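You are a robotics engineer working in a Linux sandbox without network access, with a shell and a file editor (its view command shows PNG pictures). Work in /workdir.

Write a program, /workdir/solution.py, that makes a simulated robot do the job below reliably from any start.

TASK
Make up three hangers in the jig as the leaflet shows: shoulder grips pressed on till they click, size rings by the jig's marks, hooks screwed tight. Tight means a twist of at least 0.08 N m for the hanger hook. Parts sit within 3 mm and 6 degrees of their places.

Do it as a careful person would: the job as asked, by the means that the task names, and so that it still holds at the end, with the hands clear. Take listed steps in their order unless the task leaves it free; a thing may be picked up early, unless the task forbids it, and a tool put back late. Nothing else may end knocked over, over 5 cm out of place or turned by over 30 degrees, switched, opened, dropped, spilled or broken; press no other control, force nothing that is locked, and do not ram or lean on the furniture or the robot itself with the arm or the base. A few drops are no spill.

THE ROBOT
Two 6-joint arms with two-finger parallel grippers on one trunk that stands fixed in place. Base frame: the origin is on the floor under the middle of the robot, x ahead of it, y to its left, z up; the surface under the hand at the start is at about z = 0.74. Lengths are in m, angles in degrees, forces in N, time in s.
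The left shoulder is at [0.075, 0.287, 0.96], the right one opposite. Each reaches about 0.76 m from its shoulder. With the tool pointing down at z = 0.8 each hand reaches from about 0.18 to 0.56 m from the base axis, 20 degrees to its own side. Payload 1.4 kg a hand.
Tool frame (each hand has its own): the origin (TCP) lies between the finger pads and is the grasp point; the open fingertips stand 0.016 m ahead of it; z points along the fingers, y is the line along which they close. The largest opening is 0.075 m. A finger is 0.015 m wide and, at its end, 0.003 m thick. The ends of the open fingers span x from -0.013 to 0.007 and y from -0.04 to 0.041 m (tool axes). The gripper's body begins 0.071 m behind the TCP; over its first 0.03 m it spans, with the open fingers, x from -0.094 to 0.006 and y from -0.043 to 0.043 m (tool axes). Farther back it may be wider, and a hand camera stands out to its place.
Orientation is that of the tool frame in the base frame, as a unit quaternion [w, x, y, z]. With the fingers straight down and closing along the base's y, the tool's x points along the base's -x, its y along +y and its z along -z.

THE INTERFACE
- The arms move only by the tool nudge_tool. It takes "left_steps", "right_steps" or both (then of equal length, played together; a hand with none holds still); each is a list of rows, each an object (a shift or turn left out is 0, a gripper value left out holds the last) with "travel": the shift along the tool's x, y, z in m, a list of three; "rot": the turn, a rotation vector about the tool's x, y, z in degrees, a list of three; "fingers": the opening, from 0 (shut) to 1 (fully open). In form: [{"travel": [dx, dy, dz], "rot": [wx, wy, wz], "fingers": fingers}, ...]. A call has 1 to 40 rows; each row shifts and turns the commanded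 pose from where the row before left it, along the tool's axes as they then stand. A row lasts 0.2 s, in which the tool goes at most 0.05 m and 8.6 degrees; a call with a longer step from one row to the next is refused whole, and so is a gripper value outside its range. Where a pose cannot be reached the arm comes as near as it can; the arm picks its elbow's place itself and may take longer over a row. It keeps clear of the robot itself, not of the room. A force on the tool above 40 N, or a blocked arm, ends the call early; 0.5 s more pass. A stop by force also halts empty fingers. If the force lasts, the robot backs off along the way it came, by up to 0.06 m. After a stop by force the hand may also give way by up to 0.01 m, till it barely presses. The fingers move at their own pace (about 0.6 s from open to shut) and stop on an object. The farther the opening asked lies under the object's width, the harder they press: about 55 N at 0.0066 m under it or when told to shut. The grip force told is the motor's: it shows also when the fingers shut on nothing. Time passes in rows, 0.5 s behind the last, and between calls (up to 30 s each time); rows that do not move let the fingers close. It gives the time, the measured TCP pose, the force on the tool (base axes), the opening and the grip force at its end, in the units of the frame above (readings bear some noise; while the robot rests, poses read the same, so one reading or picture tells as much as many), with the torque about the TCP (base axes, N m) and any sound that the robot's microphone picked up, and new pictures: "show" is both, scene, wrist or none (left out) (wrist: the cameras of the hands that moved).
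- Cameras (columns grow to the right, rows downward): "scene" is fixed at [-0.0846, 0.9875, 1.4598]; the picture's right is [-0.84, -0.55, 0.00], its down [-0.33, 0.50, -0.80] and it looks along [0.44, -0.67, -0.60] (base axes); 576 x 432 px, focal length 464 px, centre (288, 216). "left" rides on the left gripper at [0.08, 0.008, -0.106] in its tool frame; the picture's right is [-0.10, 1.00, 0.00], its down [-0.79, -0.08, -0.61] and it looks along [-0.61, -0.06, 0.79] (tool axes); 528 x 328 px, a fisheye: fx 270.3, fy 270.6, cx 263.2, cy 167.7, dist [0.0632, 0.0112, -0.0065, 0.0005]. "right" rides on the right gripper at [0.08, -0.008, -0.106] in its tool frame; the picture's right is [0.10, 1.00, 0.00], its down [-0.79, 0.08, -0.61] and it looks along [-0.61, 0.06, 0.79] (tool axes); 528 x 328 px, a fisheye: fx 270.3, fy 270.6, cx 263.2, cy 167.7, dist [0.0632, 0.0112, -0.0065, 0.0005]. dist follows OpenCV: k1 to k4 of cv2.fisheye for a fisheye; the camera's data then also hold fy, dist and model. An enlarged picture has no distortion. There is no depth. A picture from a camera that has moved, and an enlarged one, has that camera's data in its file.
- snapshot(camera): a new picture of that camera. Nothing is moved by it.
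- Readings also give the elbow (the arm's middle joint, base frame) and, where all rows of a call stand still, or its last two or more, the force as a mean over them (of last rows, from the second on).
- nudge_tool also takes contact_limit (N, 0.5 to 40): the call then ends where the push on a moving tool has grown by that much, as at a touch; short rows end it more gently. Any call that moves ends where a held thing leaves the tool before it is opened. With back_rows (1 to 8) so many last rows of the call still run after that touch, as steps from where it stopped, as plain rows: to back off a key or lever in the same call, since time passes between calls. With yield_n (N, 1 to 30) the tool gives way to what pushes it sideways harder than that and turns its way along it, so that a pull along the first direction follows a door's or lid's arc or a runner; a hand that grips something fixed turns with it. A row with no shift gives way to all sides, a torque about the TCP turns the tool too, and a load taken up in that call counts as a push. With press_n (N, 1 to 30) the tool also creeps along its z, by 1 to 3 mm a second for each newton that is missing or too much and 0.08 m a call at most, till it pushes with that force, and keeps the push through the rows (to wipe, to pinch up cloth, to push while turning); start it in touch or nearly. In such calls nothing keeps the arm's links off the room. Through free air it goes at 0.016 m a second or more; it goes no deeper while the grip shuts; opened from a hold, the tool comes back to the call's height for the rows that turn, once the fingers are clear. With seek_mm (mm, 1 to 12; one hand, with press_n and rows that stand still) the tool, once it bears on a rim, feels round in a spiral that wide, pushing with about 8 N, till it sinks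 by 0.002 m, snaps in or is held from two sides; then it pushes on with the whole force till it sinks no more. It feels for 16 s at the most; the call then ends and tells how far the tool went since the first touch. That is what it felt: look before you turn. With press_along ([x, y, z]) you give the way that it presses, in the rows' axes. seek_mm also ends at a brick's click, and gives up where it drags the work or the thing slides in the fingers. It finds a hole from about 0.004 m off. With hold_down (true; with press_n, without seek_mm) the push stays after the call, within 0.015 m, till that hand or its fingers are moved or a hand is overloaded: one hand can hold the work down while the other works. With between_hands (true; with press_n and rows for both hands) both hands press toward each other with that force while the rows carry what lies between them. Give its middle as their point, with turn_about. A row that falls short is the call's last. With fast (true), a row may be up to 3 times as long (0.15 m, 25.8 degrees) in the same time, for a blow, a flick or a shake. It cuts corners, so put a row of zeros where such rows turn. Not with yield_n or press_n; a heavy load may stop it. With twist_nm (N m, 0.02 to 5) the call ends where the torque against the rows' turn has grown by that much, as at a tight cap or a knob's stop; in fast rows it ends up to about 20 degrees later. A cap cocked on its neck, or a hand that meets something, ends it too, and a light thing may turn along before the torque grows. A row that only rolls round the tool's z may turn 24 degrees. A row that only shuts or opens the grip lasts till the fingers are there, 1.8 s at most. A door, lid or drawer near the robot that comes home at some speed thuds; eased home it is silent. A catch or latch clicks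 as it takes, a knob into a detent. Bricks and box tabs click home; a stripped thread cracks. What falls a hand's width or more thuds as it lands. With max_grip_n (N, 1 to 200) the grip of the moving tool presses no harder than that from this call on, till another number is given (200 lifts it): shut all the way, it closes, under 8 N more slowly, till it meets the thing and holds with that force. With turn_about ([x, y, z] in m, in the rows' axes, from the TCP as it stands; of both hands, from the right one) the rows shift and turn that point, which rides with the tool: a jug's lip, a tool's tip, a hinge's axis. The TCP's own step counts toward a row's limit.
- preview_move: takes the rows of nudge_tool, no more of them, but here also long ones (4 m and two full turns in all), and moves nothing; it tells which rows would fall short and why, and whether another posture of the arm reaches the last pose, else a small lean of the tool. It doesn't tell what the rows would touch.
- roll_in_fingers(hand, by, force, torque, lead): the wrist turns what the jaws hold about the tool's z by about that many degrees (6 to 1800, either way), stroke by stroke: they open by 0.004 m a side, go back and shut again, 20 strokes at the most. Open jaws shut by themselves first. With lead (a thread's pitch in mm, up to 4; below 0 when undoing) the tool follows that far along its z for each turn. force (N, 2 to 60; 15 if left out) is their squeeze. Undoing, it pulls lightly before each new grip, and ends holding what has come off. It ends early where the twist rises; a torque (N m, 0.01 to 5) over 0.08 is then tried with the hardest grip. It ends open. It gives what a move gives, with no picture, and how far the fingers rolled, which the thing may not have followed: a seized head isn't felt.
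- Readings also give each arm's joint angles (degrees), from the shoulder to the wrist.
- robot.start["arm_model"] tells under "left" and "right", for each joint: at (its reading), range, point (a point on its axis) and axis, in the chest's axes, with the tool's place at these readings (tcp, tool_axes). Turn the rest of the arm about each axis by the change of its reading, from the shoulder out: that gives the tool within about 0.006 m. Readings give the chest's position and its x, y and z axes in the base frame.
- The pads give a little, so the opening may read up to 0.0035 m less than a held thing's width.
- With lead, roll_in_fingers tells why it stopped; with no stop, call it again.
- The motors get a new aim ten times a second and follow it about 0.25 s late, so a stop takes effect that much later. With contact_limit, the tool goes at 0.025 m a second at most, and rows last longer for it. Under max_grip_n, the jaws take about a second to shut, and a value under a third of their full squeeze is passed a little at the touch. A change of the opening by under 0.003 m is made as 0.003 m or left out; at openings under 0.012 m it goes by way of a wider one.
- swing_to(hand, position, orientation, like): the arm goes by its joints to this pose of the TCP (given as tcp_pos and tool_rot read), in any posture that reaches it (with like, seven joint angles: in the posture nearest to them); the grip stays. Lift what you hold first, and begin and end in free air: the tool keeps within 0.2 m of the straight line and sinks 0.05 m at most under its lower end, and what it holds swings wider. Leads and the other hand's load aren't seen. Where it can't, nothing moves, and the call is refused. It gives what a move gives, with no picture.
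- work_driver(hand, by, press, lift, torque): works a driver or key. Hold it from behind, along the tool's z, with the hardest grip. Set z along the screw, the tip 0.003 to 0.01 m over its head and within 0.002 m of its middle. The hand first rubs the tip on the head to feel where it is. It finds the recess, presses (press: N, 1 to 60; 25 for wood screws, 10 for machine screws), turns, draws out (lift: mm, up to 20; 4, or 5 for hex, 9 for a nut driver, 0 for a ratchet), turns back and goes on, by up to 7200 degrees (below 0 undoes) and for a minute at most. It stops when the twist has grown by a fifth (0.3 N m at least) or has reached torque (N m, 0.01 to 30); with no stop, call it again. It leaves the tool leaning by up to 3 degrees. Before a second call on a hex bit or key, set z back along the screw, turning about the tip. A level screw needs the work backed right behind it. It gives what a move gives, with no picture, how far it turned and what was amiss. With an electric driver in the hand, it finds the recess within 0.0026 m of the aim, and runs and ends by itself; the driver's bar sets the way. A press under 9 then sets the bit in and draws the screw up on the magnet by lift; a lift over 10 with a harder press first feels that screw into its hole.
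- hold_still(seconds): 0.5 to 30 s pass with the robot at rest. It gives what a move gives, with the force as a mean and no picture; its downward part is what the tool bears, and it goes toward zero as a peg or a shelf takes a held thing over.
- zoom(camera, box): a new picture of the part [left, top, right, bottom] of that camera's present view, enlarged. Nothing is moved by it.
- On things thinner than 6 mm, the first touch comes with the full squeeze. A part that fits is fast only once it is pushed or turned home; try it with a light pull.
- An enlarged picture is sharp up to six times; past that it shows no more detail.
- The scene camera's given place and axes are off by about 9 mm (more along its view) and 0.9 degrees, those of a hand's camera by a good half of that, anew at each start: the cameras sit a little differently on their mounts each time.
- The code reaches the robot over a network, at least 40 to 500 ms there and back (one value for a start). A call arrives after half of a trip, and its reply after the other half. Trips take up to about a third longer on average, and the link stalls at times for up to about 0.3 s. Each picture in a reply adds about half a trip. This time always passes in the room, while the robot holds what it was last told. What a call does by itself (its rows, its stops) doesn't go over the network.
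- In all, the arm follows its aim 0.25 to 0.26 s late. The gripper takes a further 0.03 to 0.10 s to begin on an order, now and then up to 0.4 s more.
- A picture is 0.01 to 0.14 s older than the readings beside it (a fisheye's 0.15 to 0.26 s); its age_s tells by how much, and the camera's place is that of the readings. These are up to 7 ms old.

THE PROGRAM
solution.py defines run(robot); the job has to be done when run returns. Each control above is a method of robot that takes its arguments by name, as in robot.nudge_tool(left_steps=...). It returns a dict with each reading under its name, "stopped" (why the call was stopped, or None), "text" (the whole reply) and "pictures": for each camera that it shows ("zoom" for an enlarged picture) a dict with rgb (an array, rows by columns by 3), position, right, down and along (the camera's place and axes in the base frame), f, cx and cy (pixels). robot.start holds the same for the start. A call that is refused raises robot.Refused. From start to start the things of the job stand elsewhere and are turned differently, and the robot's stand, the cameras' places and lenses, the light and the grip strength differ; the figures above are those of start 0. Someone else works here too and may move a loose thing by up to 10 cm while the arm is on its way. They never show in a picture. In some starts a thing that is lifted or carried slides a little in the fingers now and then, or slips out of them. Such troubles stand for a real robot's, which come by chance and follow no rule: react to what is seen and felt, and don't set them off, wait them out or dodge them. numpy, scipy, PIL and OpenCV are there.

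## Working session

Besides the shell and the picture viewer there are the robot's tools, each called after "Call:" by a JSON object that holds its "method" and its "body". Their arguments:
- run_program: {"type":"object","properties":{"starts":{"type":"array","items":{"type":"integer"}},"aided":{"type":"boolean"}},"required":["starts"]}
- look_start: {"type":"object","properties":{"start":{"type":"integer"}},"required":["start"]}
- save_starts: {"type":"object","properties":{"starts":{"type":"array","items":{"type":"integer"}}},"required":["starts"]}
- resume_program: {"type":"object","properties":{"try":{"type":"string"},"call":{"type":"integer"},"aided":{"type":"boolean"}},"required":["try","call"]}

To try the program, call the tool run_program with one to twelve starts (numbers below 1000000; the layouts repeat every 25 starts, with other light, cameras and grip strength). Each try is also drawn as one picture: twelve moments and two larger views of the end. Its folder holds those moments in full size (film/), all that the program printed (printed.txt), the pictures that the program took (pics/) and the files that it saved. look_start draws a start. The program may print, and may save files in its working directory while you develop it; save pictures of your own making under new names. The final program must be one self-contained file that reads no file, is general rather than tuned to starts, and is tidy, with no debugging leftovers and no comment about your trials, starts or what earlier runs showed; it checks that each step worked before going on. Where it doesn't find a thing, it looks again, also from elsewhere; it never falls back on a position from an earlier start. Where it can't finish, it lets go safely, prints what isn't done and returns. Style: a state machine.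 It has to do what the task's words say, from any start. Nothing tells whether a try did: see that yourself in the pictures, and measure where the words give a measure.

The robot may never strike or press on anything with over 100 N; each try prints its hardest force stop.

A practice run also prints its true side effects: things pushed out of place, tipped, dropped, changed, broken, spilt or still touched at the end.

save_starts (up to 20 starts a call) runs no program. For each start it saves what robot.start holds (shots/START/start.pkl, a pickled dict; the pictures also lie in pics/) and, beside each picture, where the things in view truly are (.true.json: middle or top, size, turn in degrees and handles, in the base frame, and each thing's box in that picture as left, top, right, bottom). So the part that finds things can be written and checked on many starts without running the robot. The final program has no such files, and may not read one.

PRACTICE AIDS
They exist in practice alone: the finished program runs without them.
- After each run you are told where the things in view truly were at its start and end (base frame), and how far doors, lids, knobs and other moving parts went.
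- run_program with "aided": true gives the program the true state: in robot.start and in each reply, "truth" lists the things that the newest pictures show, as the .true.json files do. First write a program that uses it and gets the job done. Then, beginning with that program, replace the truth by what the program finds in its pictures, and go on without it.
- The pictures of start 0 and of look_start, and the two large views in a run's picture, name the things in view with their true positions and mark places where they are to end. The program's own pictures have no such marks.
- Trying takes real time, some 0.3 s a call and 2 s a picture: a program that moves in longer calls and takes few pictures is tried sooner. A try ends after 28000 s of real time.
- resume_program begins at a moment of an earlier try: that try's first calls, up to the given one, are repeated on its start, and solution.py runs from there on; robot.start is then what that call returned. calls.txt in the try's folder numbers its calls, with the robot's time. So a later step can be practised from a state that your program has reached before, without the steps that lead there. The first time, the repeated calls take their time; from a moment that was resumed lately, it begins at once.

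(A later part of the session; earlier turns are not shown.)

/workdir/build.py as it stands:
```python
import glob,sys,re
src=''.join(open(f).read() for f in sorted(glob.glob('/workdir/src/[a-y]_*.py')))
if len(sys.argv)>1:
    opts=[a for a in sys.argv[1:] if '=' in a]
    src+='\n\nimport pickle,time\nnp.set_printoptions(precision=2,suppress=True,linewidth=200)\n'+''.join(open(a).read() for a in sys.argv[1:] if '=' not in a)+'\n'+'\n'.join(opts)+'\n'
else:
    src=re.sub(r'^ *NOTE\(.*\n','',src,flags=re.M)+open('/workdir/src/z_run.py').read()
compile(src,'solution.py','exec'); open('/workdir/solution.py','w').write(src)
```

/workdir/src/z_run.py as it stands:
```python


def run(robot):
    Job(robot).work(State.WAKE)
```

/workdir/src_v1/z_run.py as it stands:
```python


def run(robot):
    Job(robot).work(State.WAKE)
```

Call:
{"method": "run_program", "body": {"starts": [0,1,7]}}

```text
start 0: the program ran to its end; ended at 4350 s after 2679 calls; force stops 0; side effects: none; picture: runs/025_start0/film.png
truly, at the start (base frame, m): hanger bar middle [0.416, 0.489, 0.746], turned -177.0 degrees; red size ring middle [0.272, -0.26, 0.747], turned -74.0 degrees; hanger bar middle [0.413, 0.645, 0.746], turned 174.0 degrees; green size ring middle [0.3, -0.168, 0.747], turned 92.0 degrees; hanger bar middle [0.411, -0.052, 0.746], turned 3.0 degrees; yellow size ring middle [0.319, -0.21, 0.747], turned -114.0 degrees; hanger hook middle [0.57, -0.222, 0.794], turned -92.0 degrees; shoulder grip middle [0.246, 0.37, 0.748], turned -170.0 degrees; shoulder grip middle [0.263, 0.311, 0.748], turned 101.0 degrees; hanger hook middle [0.5, -0.22, 0.794], turned -92.0 degrees; shoulder grip middle [0.285, 0.253, 0.748], turned -109.0 degrees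; shoulder grip middle [0.246, 0.145, 0.748], turned -146.0 degrees; hanger hook middle [0.43, -0.218, 0.794], turned -92.0 degrees; shoulder grip middle [0.312, 0.183, 0.748], turned 148.0 degrees; shoulder grip middle [0.256, 0.071, 0.748], turned -119.0 degrees; hook holder middle [0.5, -0.22, 0.751], turned -92.0 degrees
truly, at the end (base frame, m): hanger bar middle [0.515, 0.22, 0.819], turned 90.0 degrees; red size ring middle [0.515, 0.22, 0.851], turned -1.0 degrees; hanger bar middle [0.444, 0.22, 0.82], turned 90.0 degrees; green size ring middle [0.443, 0.22, 0.851], turned 94.0 degrees; hanger bar middle [0.375, 0.22, 0.819], turned 90.0 degrees; yellow size ring middle [0.375, 0.22, 0.851], turned -108.0 degrees; hanger hook middle [0.375, 0.22, 0.9], turned -82.0 degrees; shoulder grip middle [0.446, 0.376, 0.789], turned -90.0 degrees; shoulder grip middle [0.445, 0.064, 0.789], turned 90.0 degrees; hanger hook middle [0.515, 0.22, 0.9], turned -90.0 degrees; shoulder grip middle [0.516, 0.376, 0.789], turned 89.0 degrees; shoulder grip middle [0.376, 0.376, 0.789], turned 90.0 degrees; hanger hook middle [0.44, 0.22, 0.9], turned -117.0 degrees; shoulder grip middle [0.375, 0.064, 0.789], turned -90.0 degrees; shoulder grip middle [0.514, 0.064, 0.789], turned -90.0 degrees
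PICK: the left arm did not arrive
DELIVER: the grip does not sit well in the fingers
DELIVER: the ring does not go on
calls 2679 cpu 440 done 15

start 1: the program ran to its end; ended at 550 s after 384 calls; force stops 0; side effects: hanger bar1 is still touched; picture: runs/025_start1/film.png
truly, at the start (base frame, m): hanger bar middle [0.6, 0.349, 0.746], turned -178.0 degrees; red size ring middle [0.446, -0.389, 0.747], turned 17.0 degrees; hanger bar middle [0.578, 0.48, 0.746], turned 179.0 degrees; green size ring middle [0.392, -0.306, 0.747], turned 146.0 degrees; hanger bar middle [0.573, -0.203, 0.746], turned -1.0 degrees; yellow size ring middle [0.512, -0.426, 0.747], turned -67.0 degrees; hanger hook middle [0.648, -0.313, 0.794], turned -91.0 degrees; shoulder grip middle [0.385, 0.252, 0.748], turned -84.0 degrees; shoulder grip middle [0.436, 0.238, 0.748], turned 166.0 degrees; hanger hook middle [0.578, -0.312, 0.794], turned -91.0 degrees; shoulder grip middle [0.443, 0.091, 0.748], turned -126.0 degrees; shoulder grip middle [0.376, 0.093, 0.748], turned -49.0 degrees; hanger hook middle [0.508, -0.312, 0.794], turned -91.0 degrees; shoulder grip middle [0.406, 0.028, 0.748], turned 171.0 degrees; shoulder grip middle [0.397, -0.022, 0.748], turned 70.0 degrees; hook holder middle [0.578, -0.312, 0.751], turned -91.0 degrees
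truly, at the end (base frame, m): hanger bar middle [0.6, 0.349, 0.746], turned -178.0 degrees; red size ring middle [0.446, -0.389, 0.747], turned 17.0 degrees; hanger bar middle [0.334, 0.455, 1.141], turned -173.0 degrees; green size ring middle [0.392, -0.306, 0.747], turned 146.0 degrees; hanger bar middle [0.573, -0.203, 0.746], turned -1.0 degrees; yellow size ring middle [0.512, -0.426, 0.747], turned -67.0 degrees; hanger hook middle [0.648, -0.313, 0.794], turned -91.0 degrees; shoulder grip middle [0.385, 0.252, 0.748], turned -84.0 degrees; shoulder grip middle [0.436, 0.238, 0.748], turned 166.0 degrees; hanger hook middle [0.578, -0.312, 0.794], turned -91.0 degrees; shoulder grip middle [0.443, 0.091, 0.748], turned -126.0 degrees; shoulder grip middle [0.376, 0.093, 0.748], turned -49.0 degrees; hanger hook middle [0.508, -0.312, 0.794], turned -91.0 degrees; shoulder grip middle [0.406, 0.028, 0.748], turned 171.0 degrees; shoulder grip middle [0.397, -0.022, 0.748], turned 70.0 degrees
SURVEY: not all are found: grip
SURVEY: not all are found: grip
SURVEY: not all are found: grip
DELIVER: the bar does not sit well in the fingers
DELIVER: the bar does not sit well in the fingers
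DELIVER: the bar does not sit well in the fingers
DELIVER: the bar does not sit well in the fingers
DELIVER: the bar does not sit well in the fingers
DELIVER: the bar does not sit well in the fingers
DELIVER: the bar does not sit well in the fingers
GIVE_UP: the bar does not sit well in the fingers
not done: the bar of the far hanger
not done: the bar of the middle hanger
not done: the bar of the near hanger
not done: the left grip of the far hanger
not done: the right grip of the far hanger
not done: the left grip of the middle hanger
not done: the right grip of the middle hanger
not done: the left grip of the near hanger
not done: the right grip of the near hanger
not done: the ring of the far hanger
not done: the ring of the middle hanger
not done: the ring of the near hanger
not done: the hook of the far hanger
not done: the hook of the middle hanger
not done: the hook of the near hanger
calls 384 cpu 102 done 0

start 7: the program ran to its end; ended at 5041 s after 3483 calls; force stops 0; side effects: none; picture: runs/025_start7/film.png
truly, at the start (base frame, m): hanger bar middle [0.425, 0.654, 0.746], turned 180.0 degrees; red size ring middle [0.313, -0.017, 0.747], turned -133.0 degrees; hanger bar middle [0.437, 0.78, 0.746], turned -179.0 degrees; green size ring middle [0.318, -0.103, 0.747], turned 131.0 degrees; hanger bar middle [0.416, 0.092, 0.746], turned 1.0 degrees; yellow size ring middle [0.388, -0.08, 0.747], turned -159.0 degrees; hanger hook middle [0.604, -0.016, 0.794], turned -90.0 degrees; shoulder grip middle [0.271, 0.477, 0.748], turned -1.0 degrees; shoulder grip middle [0.268, 0.542, 0.748], turned 107.0 degrees; hanger hook middle [0.534, -0.016, 0.794], turned -90.0 degrees; shoulder grip middle [0.295, 0.323, 0.748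], turned -152.0 degrees; shoulder grip middle [0.229, 0.402, 0.748], turned 126.0 degrees; hanger hook middle [0.464, -0.015, 0.794], turned -90.0 degrees; shoulder grip middle [0.291, 0.39, 0.748], turned -139.0 degrees; shoulder grip middle [0.281, 0.249, 0.748], turned -81.0 degrees; scrap tray middle [0.42, -0.47, 0.755], turned -90.0 degrees
truly, at the end (base frame, m): hanger bar middle [0.446, 0.369, 0.82], turned 90.0 degrees; red size ring middle [0.518, 0.369, 0.851], turned -143.0 degrees; hanger bar middle [0.375, 0.37, 0.819], turned 90.0 degrees; green size ring middle [0.447, 0.369, 0.851], turned -175.0 degrees; hanger bar middle [0.516, 0.369, 0.82], turned 90.0 degrees; yellow size ring middle [0.375, 0.37, 0.851], turned -171.0 degrees; hanger hook middle [0.375, 0.37, 0.9], turned -119.0 degrees; shoulder grip middle [0.376, 0.526, 0.789], turned -91.0 degrees; shoulder grip middle [0.515, 0.525, 0.789], turned 90.0 degrees; hanger hook middle [0.449, 0.369, 0.9], turned -75.0 degrees; shoulder grip middle [0.374, 0.214, 0.789], turned 90.0 degrees; shoulder grip middle [0.445, 0.525, 0.789], turned -89.0 degrees; hanger hook middle [0.52, 0.369, 0.9], turned -87.0 degrees; shoulder grip middle [0.445, 0.213, 0.789], turned 90.0 degrees; shoulder grip middle [0.515, 0.213, 0.789], turned -90.0 degrees; scrap tray middle [0.42, -0.47, 0.755], turned -90.0 degrees
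DELIVER: the bar did not stay where it was put
DELIVER: the grip does not go on
PICK: the left arm did not arrive
DELIVER: the ring does not go on
DELIVER: the ring does not go on
DELIVER: the ring does not go on
DELIVER: the hook does not go on
DELIVER: the hook does not go on
calls 3483 cpu 528 done 15
```

```bash
cd /workdir && cp -r src src_v1; tail -5 runs/025_start0/printed.txt | cut -c1-200; grep -v '^  o' runs/025_start1/log.txt | head -40 | cut -c1-150; grep -n -A22 '^PICK' runs/025_start1/log.txt | head -50 | cut -c1-120
```

```text
PICK: the left arm did not arrive
DELIVER: the grip does not sit well in the fingers
DELIVER: the ring does not go on
calls 2679 cpu 440 done 15
WAKE call 0 cpu 0 [the bar of the far hanger] 
CHOOSE call 6 cpu 1 [the bar of the far hanger] 
LOCATE call 6 cpu 1 [the bar of the far hanger] 
CHOOSE call 18 cpu 4 [the bar of the far hanger] 
SURVEY call 18 cpu 4 [the bar of the far hanger] 
!! SURVEY: not all are found: grip
RECOVER call 101 cpu 39 [the bar of the far hanger] 
CHOOSE call 106 cpu 39 [the bar of the far hanger] 
SURVEY call 106 cpu 39 [the bar of the far hanger] 
!! SURVEY: not all are found: grip
RECOVER call 169 cpu 56 [the bar of the far hanger] 
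CHOOSE call 174 cpu 56 [the bar of the far hanger] 
SURVEY call 174 cpu 56 [the bar of the far hanger] 
!! SURVEY: not all are found: grip
RECOVER call 239 cpu 72 [the bar of the far hanger] 
CHOOSE call 244 cpu 72 [the bar of the far hanger] 
SURVEY call 244 cpu 72 [the bar of the far hanger] 
CHOOSE call 270 cpu 83 [the bar of the far hanger] 
READ_MARKS call 270 cpu 83 [the bar of the far hanger] 
  crept 0.22181163305946797
  marks {'yellow': (1778, -89), 'green': (1550, -20), 'red': (1218, 51)}
CHOOSE call 298 cpu 90 [the bar of the far hanger] 
PICK call 298 cpu 92 [the bar of the far hanger] bar at 0.562 0.436 left w26 relay tilt 18>18
  gap 25.7 off -0.6 0.5 -0.7 0.0 -0.2 -0.1 q -21 52 79 26 91 3
DELIVER call 318 cpu 94 [the bar of the far hanger] 
!! DELIVER: the bar does not sit well in the fingers
RECOVER call 322 cpu 95 [the bar of the far hanger] 
CHOOSE call 326 cpu 95 [the bar of the far hanger] 
DELIVER call 326 cpu 95 [the bar of the far hanger] 
!! DELIVER: the bar does not sit well in the fingers
RECOVER call 330 cpu 96 [the bar of the far hanger] 
CHOOSE call 334 cpu 96 [the bar of the far hanger] 
DELIVER call 334 cpu 96 [the bar of the far hanger] 
!! DELIVER: the bar does not sit well in the fingers
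RECOVER call 338 cpu 97 [the bar of the far hanger] 
CHOOSE call 342 cpu 97 [the bar of the far hanger] 
DELIVER call 342 cpu 97 [the bar of the far hanger] 
!! DELIVER: the bar does not sit well in the fingers
RECOVER call 346 cpu 98 [the bar of the far hanger] 
CHOOSE call 350 cpu 98 [the bar of the far hanger] 
204:PICK call 298 cpu 92 [the bar of the far hanger] bar at 0.562 0.436 left w26 relay tilt 18>18
205-  o182 c304 l bar 0.98/309/0.77/2 | 0.4 -1.5 -1.1 -0.1 0.0 -0.2
206-  o183 c307 l bar 0.97/316/0.80/3 | -0.0 -0.6 -1.1 -0.2 0.0 -0.1
207-  o184 c310 l bar 0.97/311/0.80/1 | -0.2 0.4 -0.7 -0.2 0.1 0.0
208-  gap 25.7 off -0.6 0.5 -0.7 0.0 -0.2 -0.1 q -21 52 79 26 91 3
209-  o185 c318 l bar* 0.97/136/0.89/1 | 0.6 -0.3 -0.4 -0.2 0.1 -0.1
210-DELIVER call 318 cpu 94 [the bar of the far hanger] 
211-  o186 c321 l jig 0.00/0/0.00/0 BAD | 0.0 0.0 0.0 0.0 0.0 0.0
212-  o187 c322 l bar* 0.96/176/0.35/3 BAD | 0.7 1.6 -1.7 0.8 0.4 0.2
213-  o188 c322 l bar* 0.96/179/0.33/0 BAD | 1.1 2.8 -2.3 0.5 0.5 0.2
214-!! DELIVER: the bar does not sit well in the fingers
215-RECOVER call 322 cpu 95 [the bar of the far hanger] 
216-CHOOSE call 326 cpu 95 [the bar of the far hanger] 
217-DELIVER call 326 cpu 95 [the bar of the far hanger] 
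218-  o189 c329 l jig 0.00/0/0.00/0 BAD | 0.0 0.0 0.0 0.0 0.0 0.0
219-  o190 c330 l bar* 0.95/176/0.35/2 BAD | 0.6 1.4 -1.7 0.8 0.4 0.2
220-  o191 c330 l bar* 0.96/179/0.33/0 BAD | 1.0 2.5 -2.3 0.6 0.6 0.2
221-!! DELIVER: the bar does not sit well in the fingers
222-RECOVER call 330 cpu 96 [the bar of the far hanger] 
223-CHOOSE call 334 cpu 96 [the bar of the far hanger] 
224-DELIVER call 334 cpu 96 [the bar of the far hanger] 
225-  o192 c337 l jig 0.00/0/0.00/0 BAD | 0.0 0.0 0.0 0.0 0.0 0.0
226-  o193 c338 l bar* 0.97/177/0.39/3 BAD | 0.9 1.1 -2.0 1.0 0.4 0.2
```

View /workdir/runs/025_start0/film.png

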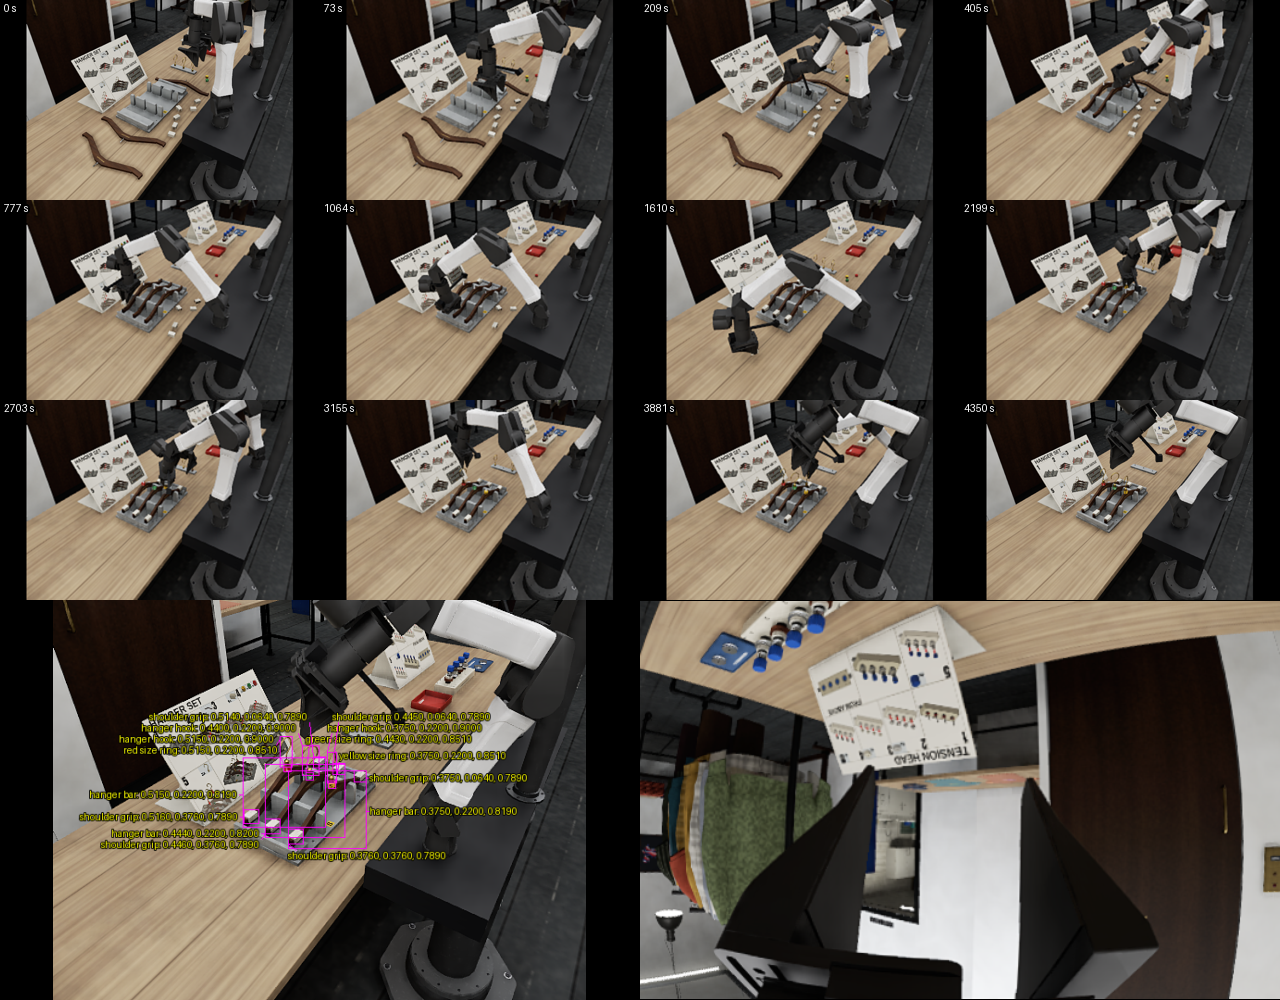

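```bash
cd /workdir && wc -l src/*.py dev/h.py build.py && ls runs | tail
```

```text
   187 src/a_geometry.py
   326 src/b_vision.py
   126 src/c_parts.py
    82 src/d_calibration.py
   250 src/e_arm.py
   109 src/f_finding.py
   298 src/g_cell.py
   205 src/h_planning.py
   255 src/i_handling.py
   225 src/j_job.py
     4 src/z_run.py
    79 dev/h.py
     8 build.py
  2154 total
021_start2
021_start3
022_start1
023_start1
024_start0
024_start1
024_start7
025_start0
025_start1
025_start7
```

```bash
cd /workdir && cat src/a_geometry.py src/b_vision.py
```

```text
import collections
import enum
import functools
import itertools

import cv2
import numpy as np
from scipy.sparse.csgraph import dijkstra
from scipy.spatial import ConvexHull
from scipy.spatial.transform import Rotation

MM = 0.001
DEG = np.pi / 180
MM_DEG = np.array([MM, MM, MM, DEG, DEG, DEG])


# ---------------------------------------------------------------- poses

def unit(v):
    v = np.asarray(v, float)
    return v / (np.linalg.norm(v, axis=-1, keepdims=True) + 1e-12)


def rx(deg):
    c, s = np.cos(deg * DEG), np.sin(deg * DEG)
    return np.array([[1, 0, 0, 0], [0, c, -s, 0], [0, s, c, 0], [0, 0, 0, 1.0]])


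def ry(deg):
    c, s = np.cos(deg * DEG), np.sin(deg * DEG)
    return np.array([[c, 0, s, 0], [0, 1, 0, 0], [-s, 0, c, 0], [0, 0, 0, 1.0]])


def rz(deg):
    c, s = np.cos(deg * DEG), np.sin(deg * DEG)
    return np.array([[c, -s, 0, 0], [s, c, 0, 0], [0, 0, 1, 0], [0, 0, 0, 1.0]])


def shift(x=0.0, y=0.0, z=0.0):
    pose = np.eye(4)
    pose[:3, 3] = x, y, z
    return pose


def inverse(pose):
    out = np.eye(4)
    out[:3, :3] = pose[:3, :3].T
    out[:3, 3] = -pose[:3, :3].T @ pose[:3, 3]
    return out


def carry(pose, points):
    return np.asarray(points, float) @ pose[:3, :3].T + pose[:3, 3]


def from_step(step):
    """Pose of a step: a shift (m) and a rotation vector (rad)."""
    pose = shift(*step[:3])
    pose[:3, :3] = cv2.Rodrigues(np.array(step[3:], float))[0]
    return pose


def step_between(a, b):
    """The step that leads from pose a to pose b, in the axes of a."""
    pose = inverse(a) @ b
    return np.r_[pose[:3, 3], Rotation.from_matrix(pose[:3, :3]).as_rotvec()]


def step_map(pose):
    """Turns a small step in a pose's axes into the same motion in its parent's axes."""
    turn, place = pose[:3, :3], pose[:3, 3]
    return np.block([[turn, np.cross(place, turn.T).T], [np.zeros((3, 3)), turn]])


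def raised(pose, height):
    return shift(z=height) @ pose


def spread(sizes, about=np.eye(4)):
    """The covariance of a step with these doubts (mm, degrees) along the axes of a pose."""
    return step_map(about) @ np.diag((np.array(sizes) * MM_DEG) ** 2) @ step_map(about).T


def aimed(azimuth, tilt):
    """Tool axes: fingers down, then leaning out toward the azimuth with the camera trailing."""
    return rz(azimuth) @ ry(180 - tilt)


def heading(axis):
    return np.arctan2(axis[1], axis[0]) / DEG


def wrap(deg, period=360):
    return (deg + period / 2) % period - period / 2


def angle_between(a, b):
    return np.arccos(np.clip(unit(a) @ unit(b), -1, 1)) / DEG


def cheapest(costs, most):
    """Indices of the lowest finite costs, in rising order."""
    order = np.argsort(costs)[:most]
    return order[np.isfinite(costs[order])]


# ---------------------------------------------------------------- arm kinematics

SIDE = {'left': 1, 'right': -1}
JOINT_LOW = np.array([-148, -88, 2, -88, 2, -118.0])
JOINT_HIGH = np.array([173, 118, 175, 88, 178, 118.0])
SHOULDER_OUT, UPPER_ARM, FOREARM, FOREARM_OFF = 0.02, 0.264, 0.245, 0.06
WRIST, HAND, HAND_OFF = 0.07404, 0.16625, 0.044
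LINK_MASSES = ((1, 1.3, (0, 0, 0.13)), (2, 1.0, (-0.04, 0, 0.12)), (3, 0.45, (0, 0, 0.05)),
               (4, 0.4, (0, 0, 0.02)), (5, 0.7, (-0.04, 0, -0.09)))


def arm_base(hand):
    return np.array([0.06, 0.3 * SIDE[hand], 0.96])


def link_poses(q, hand):
    """Poses of the six links; the last one is the tool frame."""
    s = SIDE[hand]
    steps = (shift(*arm_base(hand)) @ rz(-s * q[0]),
             shift(SHOULDER_OUT) @ ry(q[1]),
             shift(z=UPPER_ARM) @ ry(q[2]),
             shift(-FOREARM_OFF, 0, FOREARM) @ ry(q[3]),
             shift(z=WRIST) @ rx(-s * (q[4] - 90)),
             shift(z=HAND) @ rz(-s * q[5]) @ shift(HAND_OFF))
    return list(itertools.accumulate(steps, np.matmul))


def forward(q, hand):
    return link_poses(q, hand)[-1]


def joints_for(poses, hand):
    """Joint angles (degrees) that give a tool pose, or each of an array of them; NaN where out of reach."""
    s = SIDE[hand]
    across, ahead = poses[..., :3, 0], poses[..., :3, 2]
    wrist = poses[..., :3, 3] - HAND_OFF * across - HAND * ahead - arm_base(hand)
    pan = np.arctan2(wrist[..., 1], wrist[..., 0])
    outward = np.stack([np.cos(pan), np.sin(pan), 0 * pan], -1)
    sideways = np.stack([-np.sin(pan), np.cos(pan), 0 * pan], -1)
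    pitch = np.arctan2((ahead * outward).sum(-1), ahead[..., 2]) % (2 * np.pi)
    lean = np.arcsin(np.clip(-(ahead * sideways).sum(-1), -1, 1))
    unrolled = unit(np.cross(sideways, ahead))
    roll = np.arctan2((across * np.cross(ahead, unrolled)).sum(-1), (across * unrolled).sum(-1))
    out = np.hypot(wrist[..., 0], wrist[..., 1]) - SHOULDER_OUT - WRIST * np.sin(pitch)
    up = wrist[..., 2] - WRIST * np.cos(pitch)
    fore = np.hypot(FOREARM, FOREARM_OFF)
    c = (out * out + up * up - UPPER_ARM ** 2 - fore ** 2) / (2 * UPPER_ARM * fore)
    bend = np.where(abs(c) <= 1, np.arccos(np.clip(c, -1, 1)), np.nan)
    shoulder = np.arctan2(out, up) - np.arctan2(fore * np.sin(bend), UPPER_ARM + fore * c)
    elbow = bend + np.arctan2(FOREARM_OFF, FOREARM)
    q = np.stack([-s * pan, shoulder, elbow, pitch - shoulder - elbow, np.pi / 2 - s * lean, -s * roll], -1)
    return q / DEG + 0 * bend[..., None]


def strain(q):
    """How awkward a posture is: 0 is easy, infinite is out of reach or at a joint's end."""
    room = np.minimum(q - JOINT_LOW, JOINT_HIGH - q)
    room[..., 4] = 0.6 * room[..., 4]
    cost = (np.clip(1 - room / 40, 0, 1) ** 2).sum(-1) + (np.maximum(54 - q[..., 2], 0) / 13) ** 2
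    return np.where((room.min(-1) > 5) & (q[..., 2] > 32), cost, np.inf)


def jacobian(q, hand, point=None):
    """Velocity (m) of a point that rides with the tool, and turn (rad), per degree of each joint."""
    links, s = link_poses(q, hand), SIDE[hand]
    point = links[5][:3, 3] if point is None else point
    links[5] = links[5] @ shift(-HAND_OFF)
    axes = np.array([sign * link[:3, k] for link, k, sign in zip(links, (2, 1, 1, 1, 0, 2), (-s, 1, 1, 1, -s, -s))])
    arms = point - np.array([link[:3, 3] for link in links])
    return np.vstack([np.cross(axes, arms).T, axes.T]) * DEG


def gravity_torques(q, hand):
    links, torques = link_poses(q, hand), np.zeros(6)
    axes = {1: links[1][:3, 1], 2: links[2][:3, 1], 3: links[3][:3, 1], 4: -SIDE[hand] * links[4][:3, 0]}
    for k, mass, middle in LINK_MASSES:
        centre = carry(links[k], middle)
        for j in range(1, min(k, 4) + 1):
            lever = centre - links[j][:3, 3]
            torques[j] -= 9.81 * mass * (axes[j][0] * lever[1] - axes[j][1] * lever[0])
    return torques
# ---------------------------------------------------------------- pictures

# Tests on the logarithms of red, green and blue, each taken against that of the bare table.
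COLOURS = {'pale': lambda r, g, b: (b - r > 0.11) & (abs(r - g) < 0.35) & (g > -0.9),
           'brown': lambda r, g, b: (r - g > 0.08) & (r - g < 0.65) & (g < -0.35) & (b - g > -0.45),
           'brass': lambda r, g, b: (b - g < -0.25) & (r - g > -0.3) & (r - g < 0.45),
           'yellow': lambda r, g, b: (b - g < -0.35) & (abs(r - g) < 0.3) & (g > -0.9),
           'green': lambda r, g, b: r - g < -0.45,
           'red': lambda r, g, b: r - g > 0.65}


class View:
    """One picture with its lens; `pose` is where the camera is taken to be, `tone` how the table looks to it."""

    def __init__(self, picture, tone=np.zeros(3)):
        self.rgb, self.tone = picture['rgb'], tone
        self.smooth = cv2.GaussianBlur(self.rgb.astype(np.float32), (0, 0), 0.8)
        u, _, v = np.linalg.svd(np.array([picture[k] for k in ('right', 'down', 'along')], float).T)
        self.pose = shift(*picture['position'])
        self.pose[:3, :3] = u @ v
        self.focal = np.array([picture['f'], picture.get('fy', picture['f'])])
        self.centre = np.array([picture['cx'], picture['cy']]) - 0.5
        self.dist = np.array(picture['dist']) if picture.get('model') == 'fisheye' else None

    def _stretch(self, theta):
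        t2, k = theta * theta, self.dist
        return 1 + t2 * (k[0] + t2 * (k[1] + t2 * (k[2] + t2 * k[3])))

    def pixels(self, points):
        """Pixels of points given in the camera's frame."""
        if self.dist is None:
            return points[..., :2] / np.maximum(points[..., 2:], 1e-4) * self.focal + self.centre
        radius = np.hypot(points[..., 0], points[..., 1]) + 1e-12
        theta = np.minimum(np.arctan2(radius, points[..., 2]), 1.6)
        return points[..., :2] * (theta * self._stretch(theta) / radius)[..., None] * self.focal + self.centre

    def project(self, points):
        return self.pixels(carry(inverse(self.pose), points))

    def rays(self, pixels):
        flat = (np.asarray(pixels, float) - self.centre) / self.focal
        if self.dist is None:
            local = np.concatenate([flat, np.ones_like(flat[..., :1])], -1)
        else:
            radius = np.linalg.norm(flat, axis=-1, keepdims=True) + 1e-12
            theta = radius
            for _ in range(6):
                theta = radius / self._stretch(theta)
            local = np.concatenate([flat * np.sin(theta) / radius, np.cos(theta)], -1)
        return unit(local) @ self.pose[:3, :3].T

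    def on_level(self, pixels, z):
        rays = self.rays(pixels)
        return self.pose[:3, 3] + rays * (z - self.pose[2, 3]) / np.minimum(rays[..., 2:], -1e-3)

    def inside(self, pixels, margin=2):
        size = np.array(self.rgb.shape[1::-1])
        return ((pixels >= margin) & (pixels <= size - 1 - margin)).all(-1)

    def sample(self, pixels, image=None):
        """Interpolated values at pixels of shape (n, m, 2)."""
        pixels = pixels.astype(np.float32)
        return cv2.remap(self.smooth if image is None else image, pixels[..., 0], pixels[..., 1],
                         cv2.INTER_LINEAR, borderMode=cv2.BORDER_REPLICATE)

    def shows(self, colour, pixels):
        """Which pixels, of shape (n, m, 2), have this colour."""
        return COLOURS[colour](*np.moveaxis(np.log(self.sample(pixels) + 6) - self.tone, 2, 0))


# ---------------------------------------------------------------- shapes

class Solid:
    """A convex body, as far as it hides things."""

    def __init__(self, corners):
        hull = ConvexHull(corners)
        self.corners, self.planes = hull.points[hull.vertices], np.unique(hull.equations.round(6), axis=0)
        self.middle = (self.corners.min(0) + self.corners.max(0)) / 2
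        self.radius = np.linalg.norm(self.corners - self.middle, axis=1).max()

    def hides(self, eye, points, margin):
        """Which points lie behind the body, grown by the margin, as seen from the eye."""
        back = eye - points
        along = np.clip(((self.middle - points) * back).sum(1) / (back * back).sum(1), 0, 1)
        near = np.linalg.norm(points + along[:, None] * back - self.middle, axis=1) < self.radius + abs(margin)
        out = np.zeros(len(points), bool)
        if near.any():
            height = points[near] @ self.planes[:, :3].T + self.planes[:, 3] - margin
            rate = back[near] @ self.planes[:, :3].T
            rate[rate == 0] = 1e-12
            enter = np.where(rate < 0, -height / rate, 0).max(1)
            leave = np.where(rate > 0, -height / rate, 1).min(1)
            out[near] = np.maximum(enter, 0) < np.minimum(leave, 1)
        return out

    def distance(self, points):
        """A lower bound of each point's distance from the body; negative inside."""
        return (points @ self.planes[:, :3].T + self.planes[:, 3]).max(-1)


def extrude(outline, axis, low, high):
    """Corners (m) of an outline (mm) drawn out along an axis."""
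    outline = np.array(outline, float)
    return np.vstack([np.insert(outline, axis, end, 1) for end in (low, high)]) * MM


def rectangle(a0, a1, b0, b1):
    return [(a0, b0), (a1, b0), (a1, b1), (a0, b1)]


def block(x0, x1, y0, y1, z0, z1):
    return extrude(rectangle(x0, x1, y0, y1), 2, z0, z1)


def rounded(corners, radius):
    """Corners of a body grown all round by a radius (mm)."""
    return (corners[:, None] + np.vstack([np.eye(3), -np.eye(3)]) * radius * MM).reshape(-1, 3)


def prism_edges(corners, radius=0.0):
    n = len(corners) // 2
    pairs = [(i + k, (i + 1) % n + k) for k in (0, n) for i in range(n)] + [(i, i + n) for i in range(n)]
    return [(corners[a], corners[b], radius * MM) for a, b in pairs]


def disc(radius, sides=24):
    turns = np.arange(sides) * 2 * np.pi / sides
    return radius * np.c_[np.cos(turns), np.sin(turns)]


def path_edges(points, radius=0.0):
    """Edges along a path (mm). With a radius they are round rods, which show their two flanks."""
    points = np.array(points, float) * MM
    return [(a, b, radius * MM) for a, b in zip(points[:-1], points[1:])]


def rim(radius, z):
    points = np.insert(disc(radius, 36), 2, z, 1)
    return path_edges(np.vstack([points, points[:1]]))


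class Shape:
    """A thing's solids and the edges that it shows in a picture."""

    def __init__(self, solids, edges=(), spacing=2 * MM):
        self.solids = [Solid(corners) for corners in solids]
        self.corners = np.vstack([solid.corners for solid in self.solids])
        self.core = np.vstack([0.7 * solid.corners + 0.3 * solid.middle for solid in self.solids])
        rows = [np.zeros((0, 7))]
        for a, b, radius in edges:
            count = max(1, int(round(np.linalg.norm(b - a) / spacing)))
            points = a + (b - a) * ((np.arange(count) + 0.5) / count)[:, None]
            rows += [np.c_[points, np.tile([*unit(b - a), flank], (count, 1))] for flank in {radius, -radius}]
        rows = np.vstack(rows)
        self.points, self.tangents, self.flanks = rows[:, :3], rows[:, 3:6], rows[:, 6:]
        both = np.vstack([self.corners, self.points])
        self.low, self.high = both.min(0), both.max(0)
        self.middle, self.radius = (self.low + self.high) / 2, np.linalg.norm(self.high - self.low) / 2

    def distance(self, points, most):
        """A lower bound of the least distance of these points from the solids, capped at `most`."""
        near = points[((points > self.low - most) & (points < self.high + most)).all(1)]
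        return min([most] + [solid.distance(near).min() for solid in self.solids if len(near)])

    def hides(self, eye, points, margin):
        out = np.zeros(len(points), bool)
        for solid in self.solids:
            out |= solid.hides(eye, points, margin)
        return out

    def edge_points(self, eye):
        return self.points + self.flanks * unit(np.cross(self.tangents, eye - self.points))

    def outline(self, eye):
        """Edge points and their directions that an eye (in the thing's frame) sees."""
        points = self.edge_points(eye)
        seen = ~self.hides(eye, points, -0.15 * MM)
        return points[seen], self.tangents[seen]


def separation(shape, pose, other, other_pose, most):
    """How far apart two placed shapes are, capped at `most`."""
    between = inverse(other_pose) @ pose
    if np.linalg.norm(carry(between, shape.middle) - other.middle) > shape.radius + other.radius + most:
        return most
    return min(other.distance(carry(between, shape.points), most),
               shape.distance(carry(inverse(between), other.points), most))


def unhidden(view, points, screens, margin=0.7 * MM):
    """Which points are in the picture and not behind a screen, that is a (shape, pose)."""
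    seen = view.inside(view.project(points), 4)
    for shape, pose in screens:
        back = inverse(pose)
        seen[seen] = ~shape.hides(carry(back, view.pose[:3, 3]), carry(back, points[seen]), margin)
    return seen


# ---------------------------------------------------------------- fitting shapes to pictures

MODEL_ERROR, INDEPENDENT_EDGES = 0.12 * MM, 24


class Trace:
    """The edges of a picture that lie near a shape's outline."""

    def __init__(self, view, shape, pose, screens, reach, most=700):
        self.view, self.to_camera = view, inverse(view.pose)
        points, tangents = shape.outline(carry(inverse(pose), view.pose[:3, 3]))
        seen = np.flatnonzero(unhidden(view, carry(pose, points), screens))
        if len(seen) > most:
            seen = seen[np.linspace(0, len(seen) - 1, most).astype(int)]
        points, tangents = points[seen], tangents[seen]
        pixels = view.project(carry(pose, points))
        along = view.project(carry(pose, points + tangents * 1e-5)) - pixels
        length = np.linalg.norm(along, axis=1)
        keep = length > 0.25 * np.median(length) if len(length) else np.zeros(0, bool)
        self.points, self.pixels, along = points[keep], pixels[keep], unit(along[keep])
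        self.normals = np.c_[-along[:, 1], along[:, 0]]
        self.offsets = self.strength = np.zeros((len(self.points), 1))
        if len(self.points):
            self._find_edges(along, reach)

    def _find_edges(self, along, reach):
        steps = np.arange(-reach - 1.5, reach + 1.6, 0.5)
        line = self.pixels[:, None] + steps[:, None] * self.normals[:, None]
        strands = [self.view.sample(line + k * along[:, None]) for k in (-1.5, 0, 1.5)]
        profile = sum(strands) / 3
        across = np.linalg.norm(profile[:, 2:] - profile[:, :-2], axis=2)
        lengthwise = np.linalg.norm(strands[2] - strands[0], axis=2)[:, 2:-2] / 3
        before, here, after = across[:, :-2], across[:, 1:-1], across[:, 2:]
        peak = (here >= before) & (here > after) & (lengthwise < 0.6 * here)
        contrast = here / (0.5 * profile[:, 2:-2].mean(2) + 40)
        strength = np.where(peak, np.clip((contrast - 0.02) / 0.07, 0, 1), 0)
        offsets = steps[2:-2] + 0.25 * (after - before) / np.maximum(2 * here - before - after, 1e-3)
        best = np.argsort(-strength + 1e-3 * abs(steps[2:-2]), axis=1)[:, :6]
        self.offsets, self.strength = np.take_along_axis(offsets, best, 1), np.take_along_axis(strength, best, 1)

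    def pull(self, pose, width):
        """Per point: how far the edge lies off (px), a weight, and the change per step of the pose."""
        placed = self.to_camera @ pose
        local = carry(placed, self.points)
        pixels = self.view.pixels(local)
        gaps = self.offsets - ((pixels - self.pixels) * self.normals).sum(1)[:, None]
        likely = self.strength * np.exp(-0.5 * (gaps / width) ** 2)
        total = likely.sum(1) + 1e-9
        slope = np.stack([((self.view.pixels(local + 1e-6 * axis) - pixels) * self.normals).sum(1) * 1e6
                          for axis in placed[:3, :3].T], 1)
        return (likely * gaps).sum(1) / total, total / (total + 0.25), np.c_[slope, np.cross(self.points, slope)]


class Fit:
    """A shape's pose fitted to pictures, from a guess whose doubt is given per axis of the shape (m, rad)."""

    def __init__(self, shape, views, guess, doubt, screens=(), reaches=(8, 4, 2), start=None, most=700):
        doubt = np.asarray(doubt, float)
        prior = np.diag(doubt ** -2.0) if doubt.ndim == 1 else np.linalg.inv(doubt)
        self.pose = guess if start is None else start
        self.information, self.support, self.count = np.zeros((6, 6)), 0.0, 0
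        for reach in reaches:
            traces = [Trace(view, shape, self.pose, screens, reach, most) for view in views]
            self.count = sum(len(trace.points) for trace in traces)
            if self.count < 8:
                self.support = 0.0
                break
            for width in np.geomspace(reach / 2, max(reach / 5, 0.6), 4):
                gaps, weights, slopes = map(np.concatenate, zip(*(t.pull(self.pose, width) for t in traces)))
                noise = max(width / 2, 0.4) ** 2 + (MODEL_ERROR * np.linalg.norm(slopes[:, :3], axis=1)) ** 2
                weights = weights / (noise * max(1.0, weights.sum() / (INDEPENDENT_EDGES * len(views))))
                self.information = slopes.T @ (slopes * weights[:, None])
                pull = slopes.T @ (weights * gaps) - prior @ step_between(guess, self.pose)
                self.pose = self.pose @ from_step(np.linalg.solve(self.information + prior, pull))
            self.support = np.concatenate([t.pull(self.pose, 0.9)[1] for t in traces]).mean() / 0.8
        self.covariance, moved = np.linalg.inv(self.information + prior), step_between(guess, self.pose)
        self.surprise = moved @ prior @ moved


def best_shifts(view, shape, pose, screens, reach, count=3):
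    """Shifts (px) of a shape's outline within the reach that lay it best on the picture's edges."""
    trace = Trace(view, shape, pose, screens, 1, 400)
    if len(trace.points) < 8:
        return []
    light = 0.5 * view.smooth.mean(2) + 40
    gx, gy = (cv2.Sobel(view.smooth, cv2.CV_32F, a, b, scale=1 / 8) for a, b in ((1, 0), (0, 1)))
    bins = np.round(np.arctan2(trace.normals[:, 1], trace.normals[:, 0]) * 8 / np.pi).astype(int) % 8
    score = np.zeros((2 * reach + 1, 2 * reach + 1), np.float32)
    for k in np.unique(bins):
        c, s = np.float32(np.cos(k * np.pi / 8)), np.float32(np.sin(k * np.pi / 8))
        edge = np.linalg.norm(c * gx + s * gy, axis=2) - 1.5 * np.linalg.norm(c * gy - s * gx, axis=2)
        edge = cv2.dilate(np.clip((edge / light - 0.02) / 0.08, 0, 1), np.ones((3, 3)))
        edge = np.pad(cv2.GaussianBlur(edge, (0, 0), 1.2), reach, constant_values=edge.mean())
        for u, v in np.round(trace.pixels[bins == k]).astype(int):
            score += edge[v:v + 2 * reach + 1, u:u + 2 * reach + 1]
    rows, cols = np.nonzero(score == cv2.dilate(score, np.ones((9, 9))))
    order = np.argsort(-score[rows, cols])[:count]
    return [(trace.pixels.mean(0), np.array([cols[i], rows[i]]) - reach) for i in order]


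def colour_share(views, thing, pose, screens):
    """How much of a thing at this pose, as far as it is in sight, has the thing's colour."""
    points, hits = carry(pose, thing.shape.core), [[False]]
    for view in views:
        pixels = view.project(points[unhidden(view, points, screens)])
        hits += [view.shows(thing.colour, pixels[None])[0]] if len(pixels) else []
    return np.concatenate(hits).mean()


def search_fit(thing, views, guess, doubt, screens, starts=()):
    """The best Fit for a guess that may be many pixels off; the doubt is a covariance."""
    fits = [Fit(thing.shape, views, guess, doubt, screens, start=start) for start in (guess, *starts)]
    for view in views:
        eye = shift(*view.pose[:3, 3])
        distance = np.linalg.norm(carry(guess, thing.shape.middle) - eye[:3, 3])
        reach = int(np.clip(3 * np.sqrt(doubt.diagonal()[:3].max()) * view.focal[0] / distance, 8, 150))
        for middle, offset in best_shifts(view, thing.shape, guess, screens, reach):
            turn = np.cross(view.rays(middle), view.rays(middle + offset))
            start = eye @ from_step(np.r_[0, 0, 0, turn]) @ inverse(eye) @ guess
            fit = Fit(thing.shape, [view], guess, doubt, screens, (10, 6, 4, 2), start)
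            fits.append(fit if len(views) == 1 else Fit(thing.shape, views, guess, doubt, screens, start=fit.pose))
    most = max(fit.count for fit in fits) + 1
    for fit in fits:
        fit.share = colour_share(views, thing, fit.pose, screens)
        fit.score = fit.support * np.sqrt(fit.count / most) + 0.3 * fit.share - 0.006 * fit.surprise
        fit.good = fit.support > 0.5 and fit.count >= 30 and fit.share > 0.4
    return max(fits, key=lambda fit: fit.score)
```

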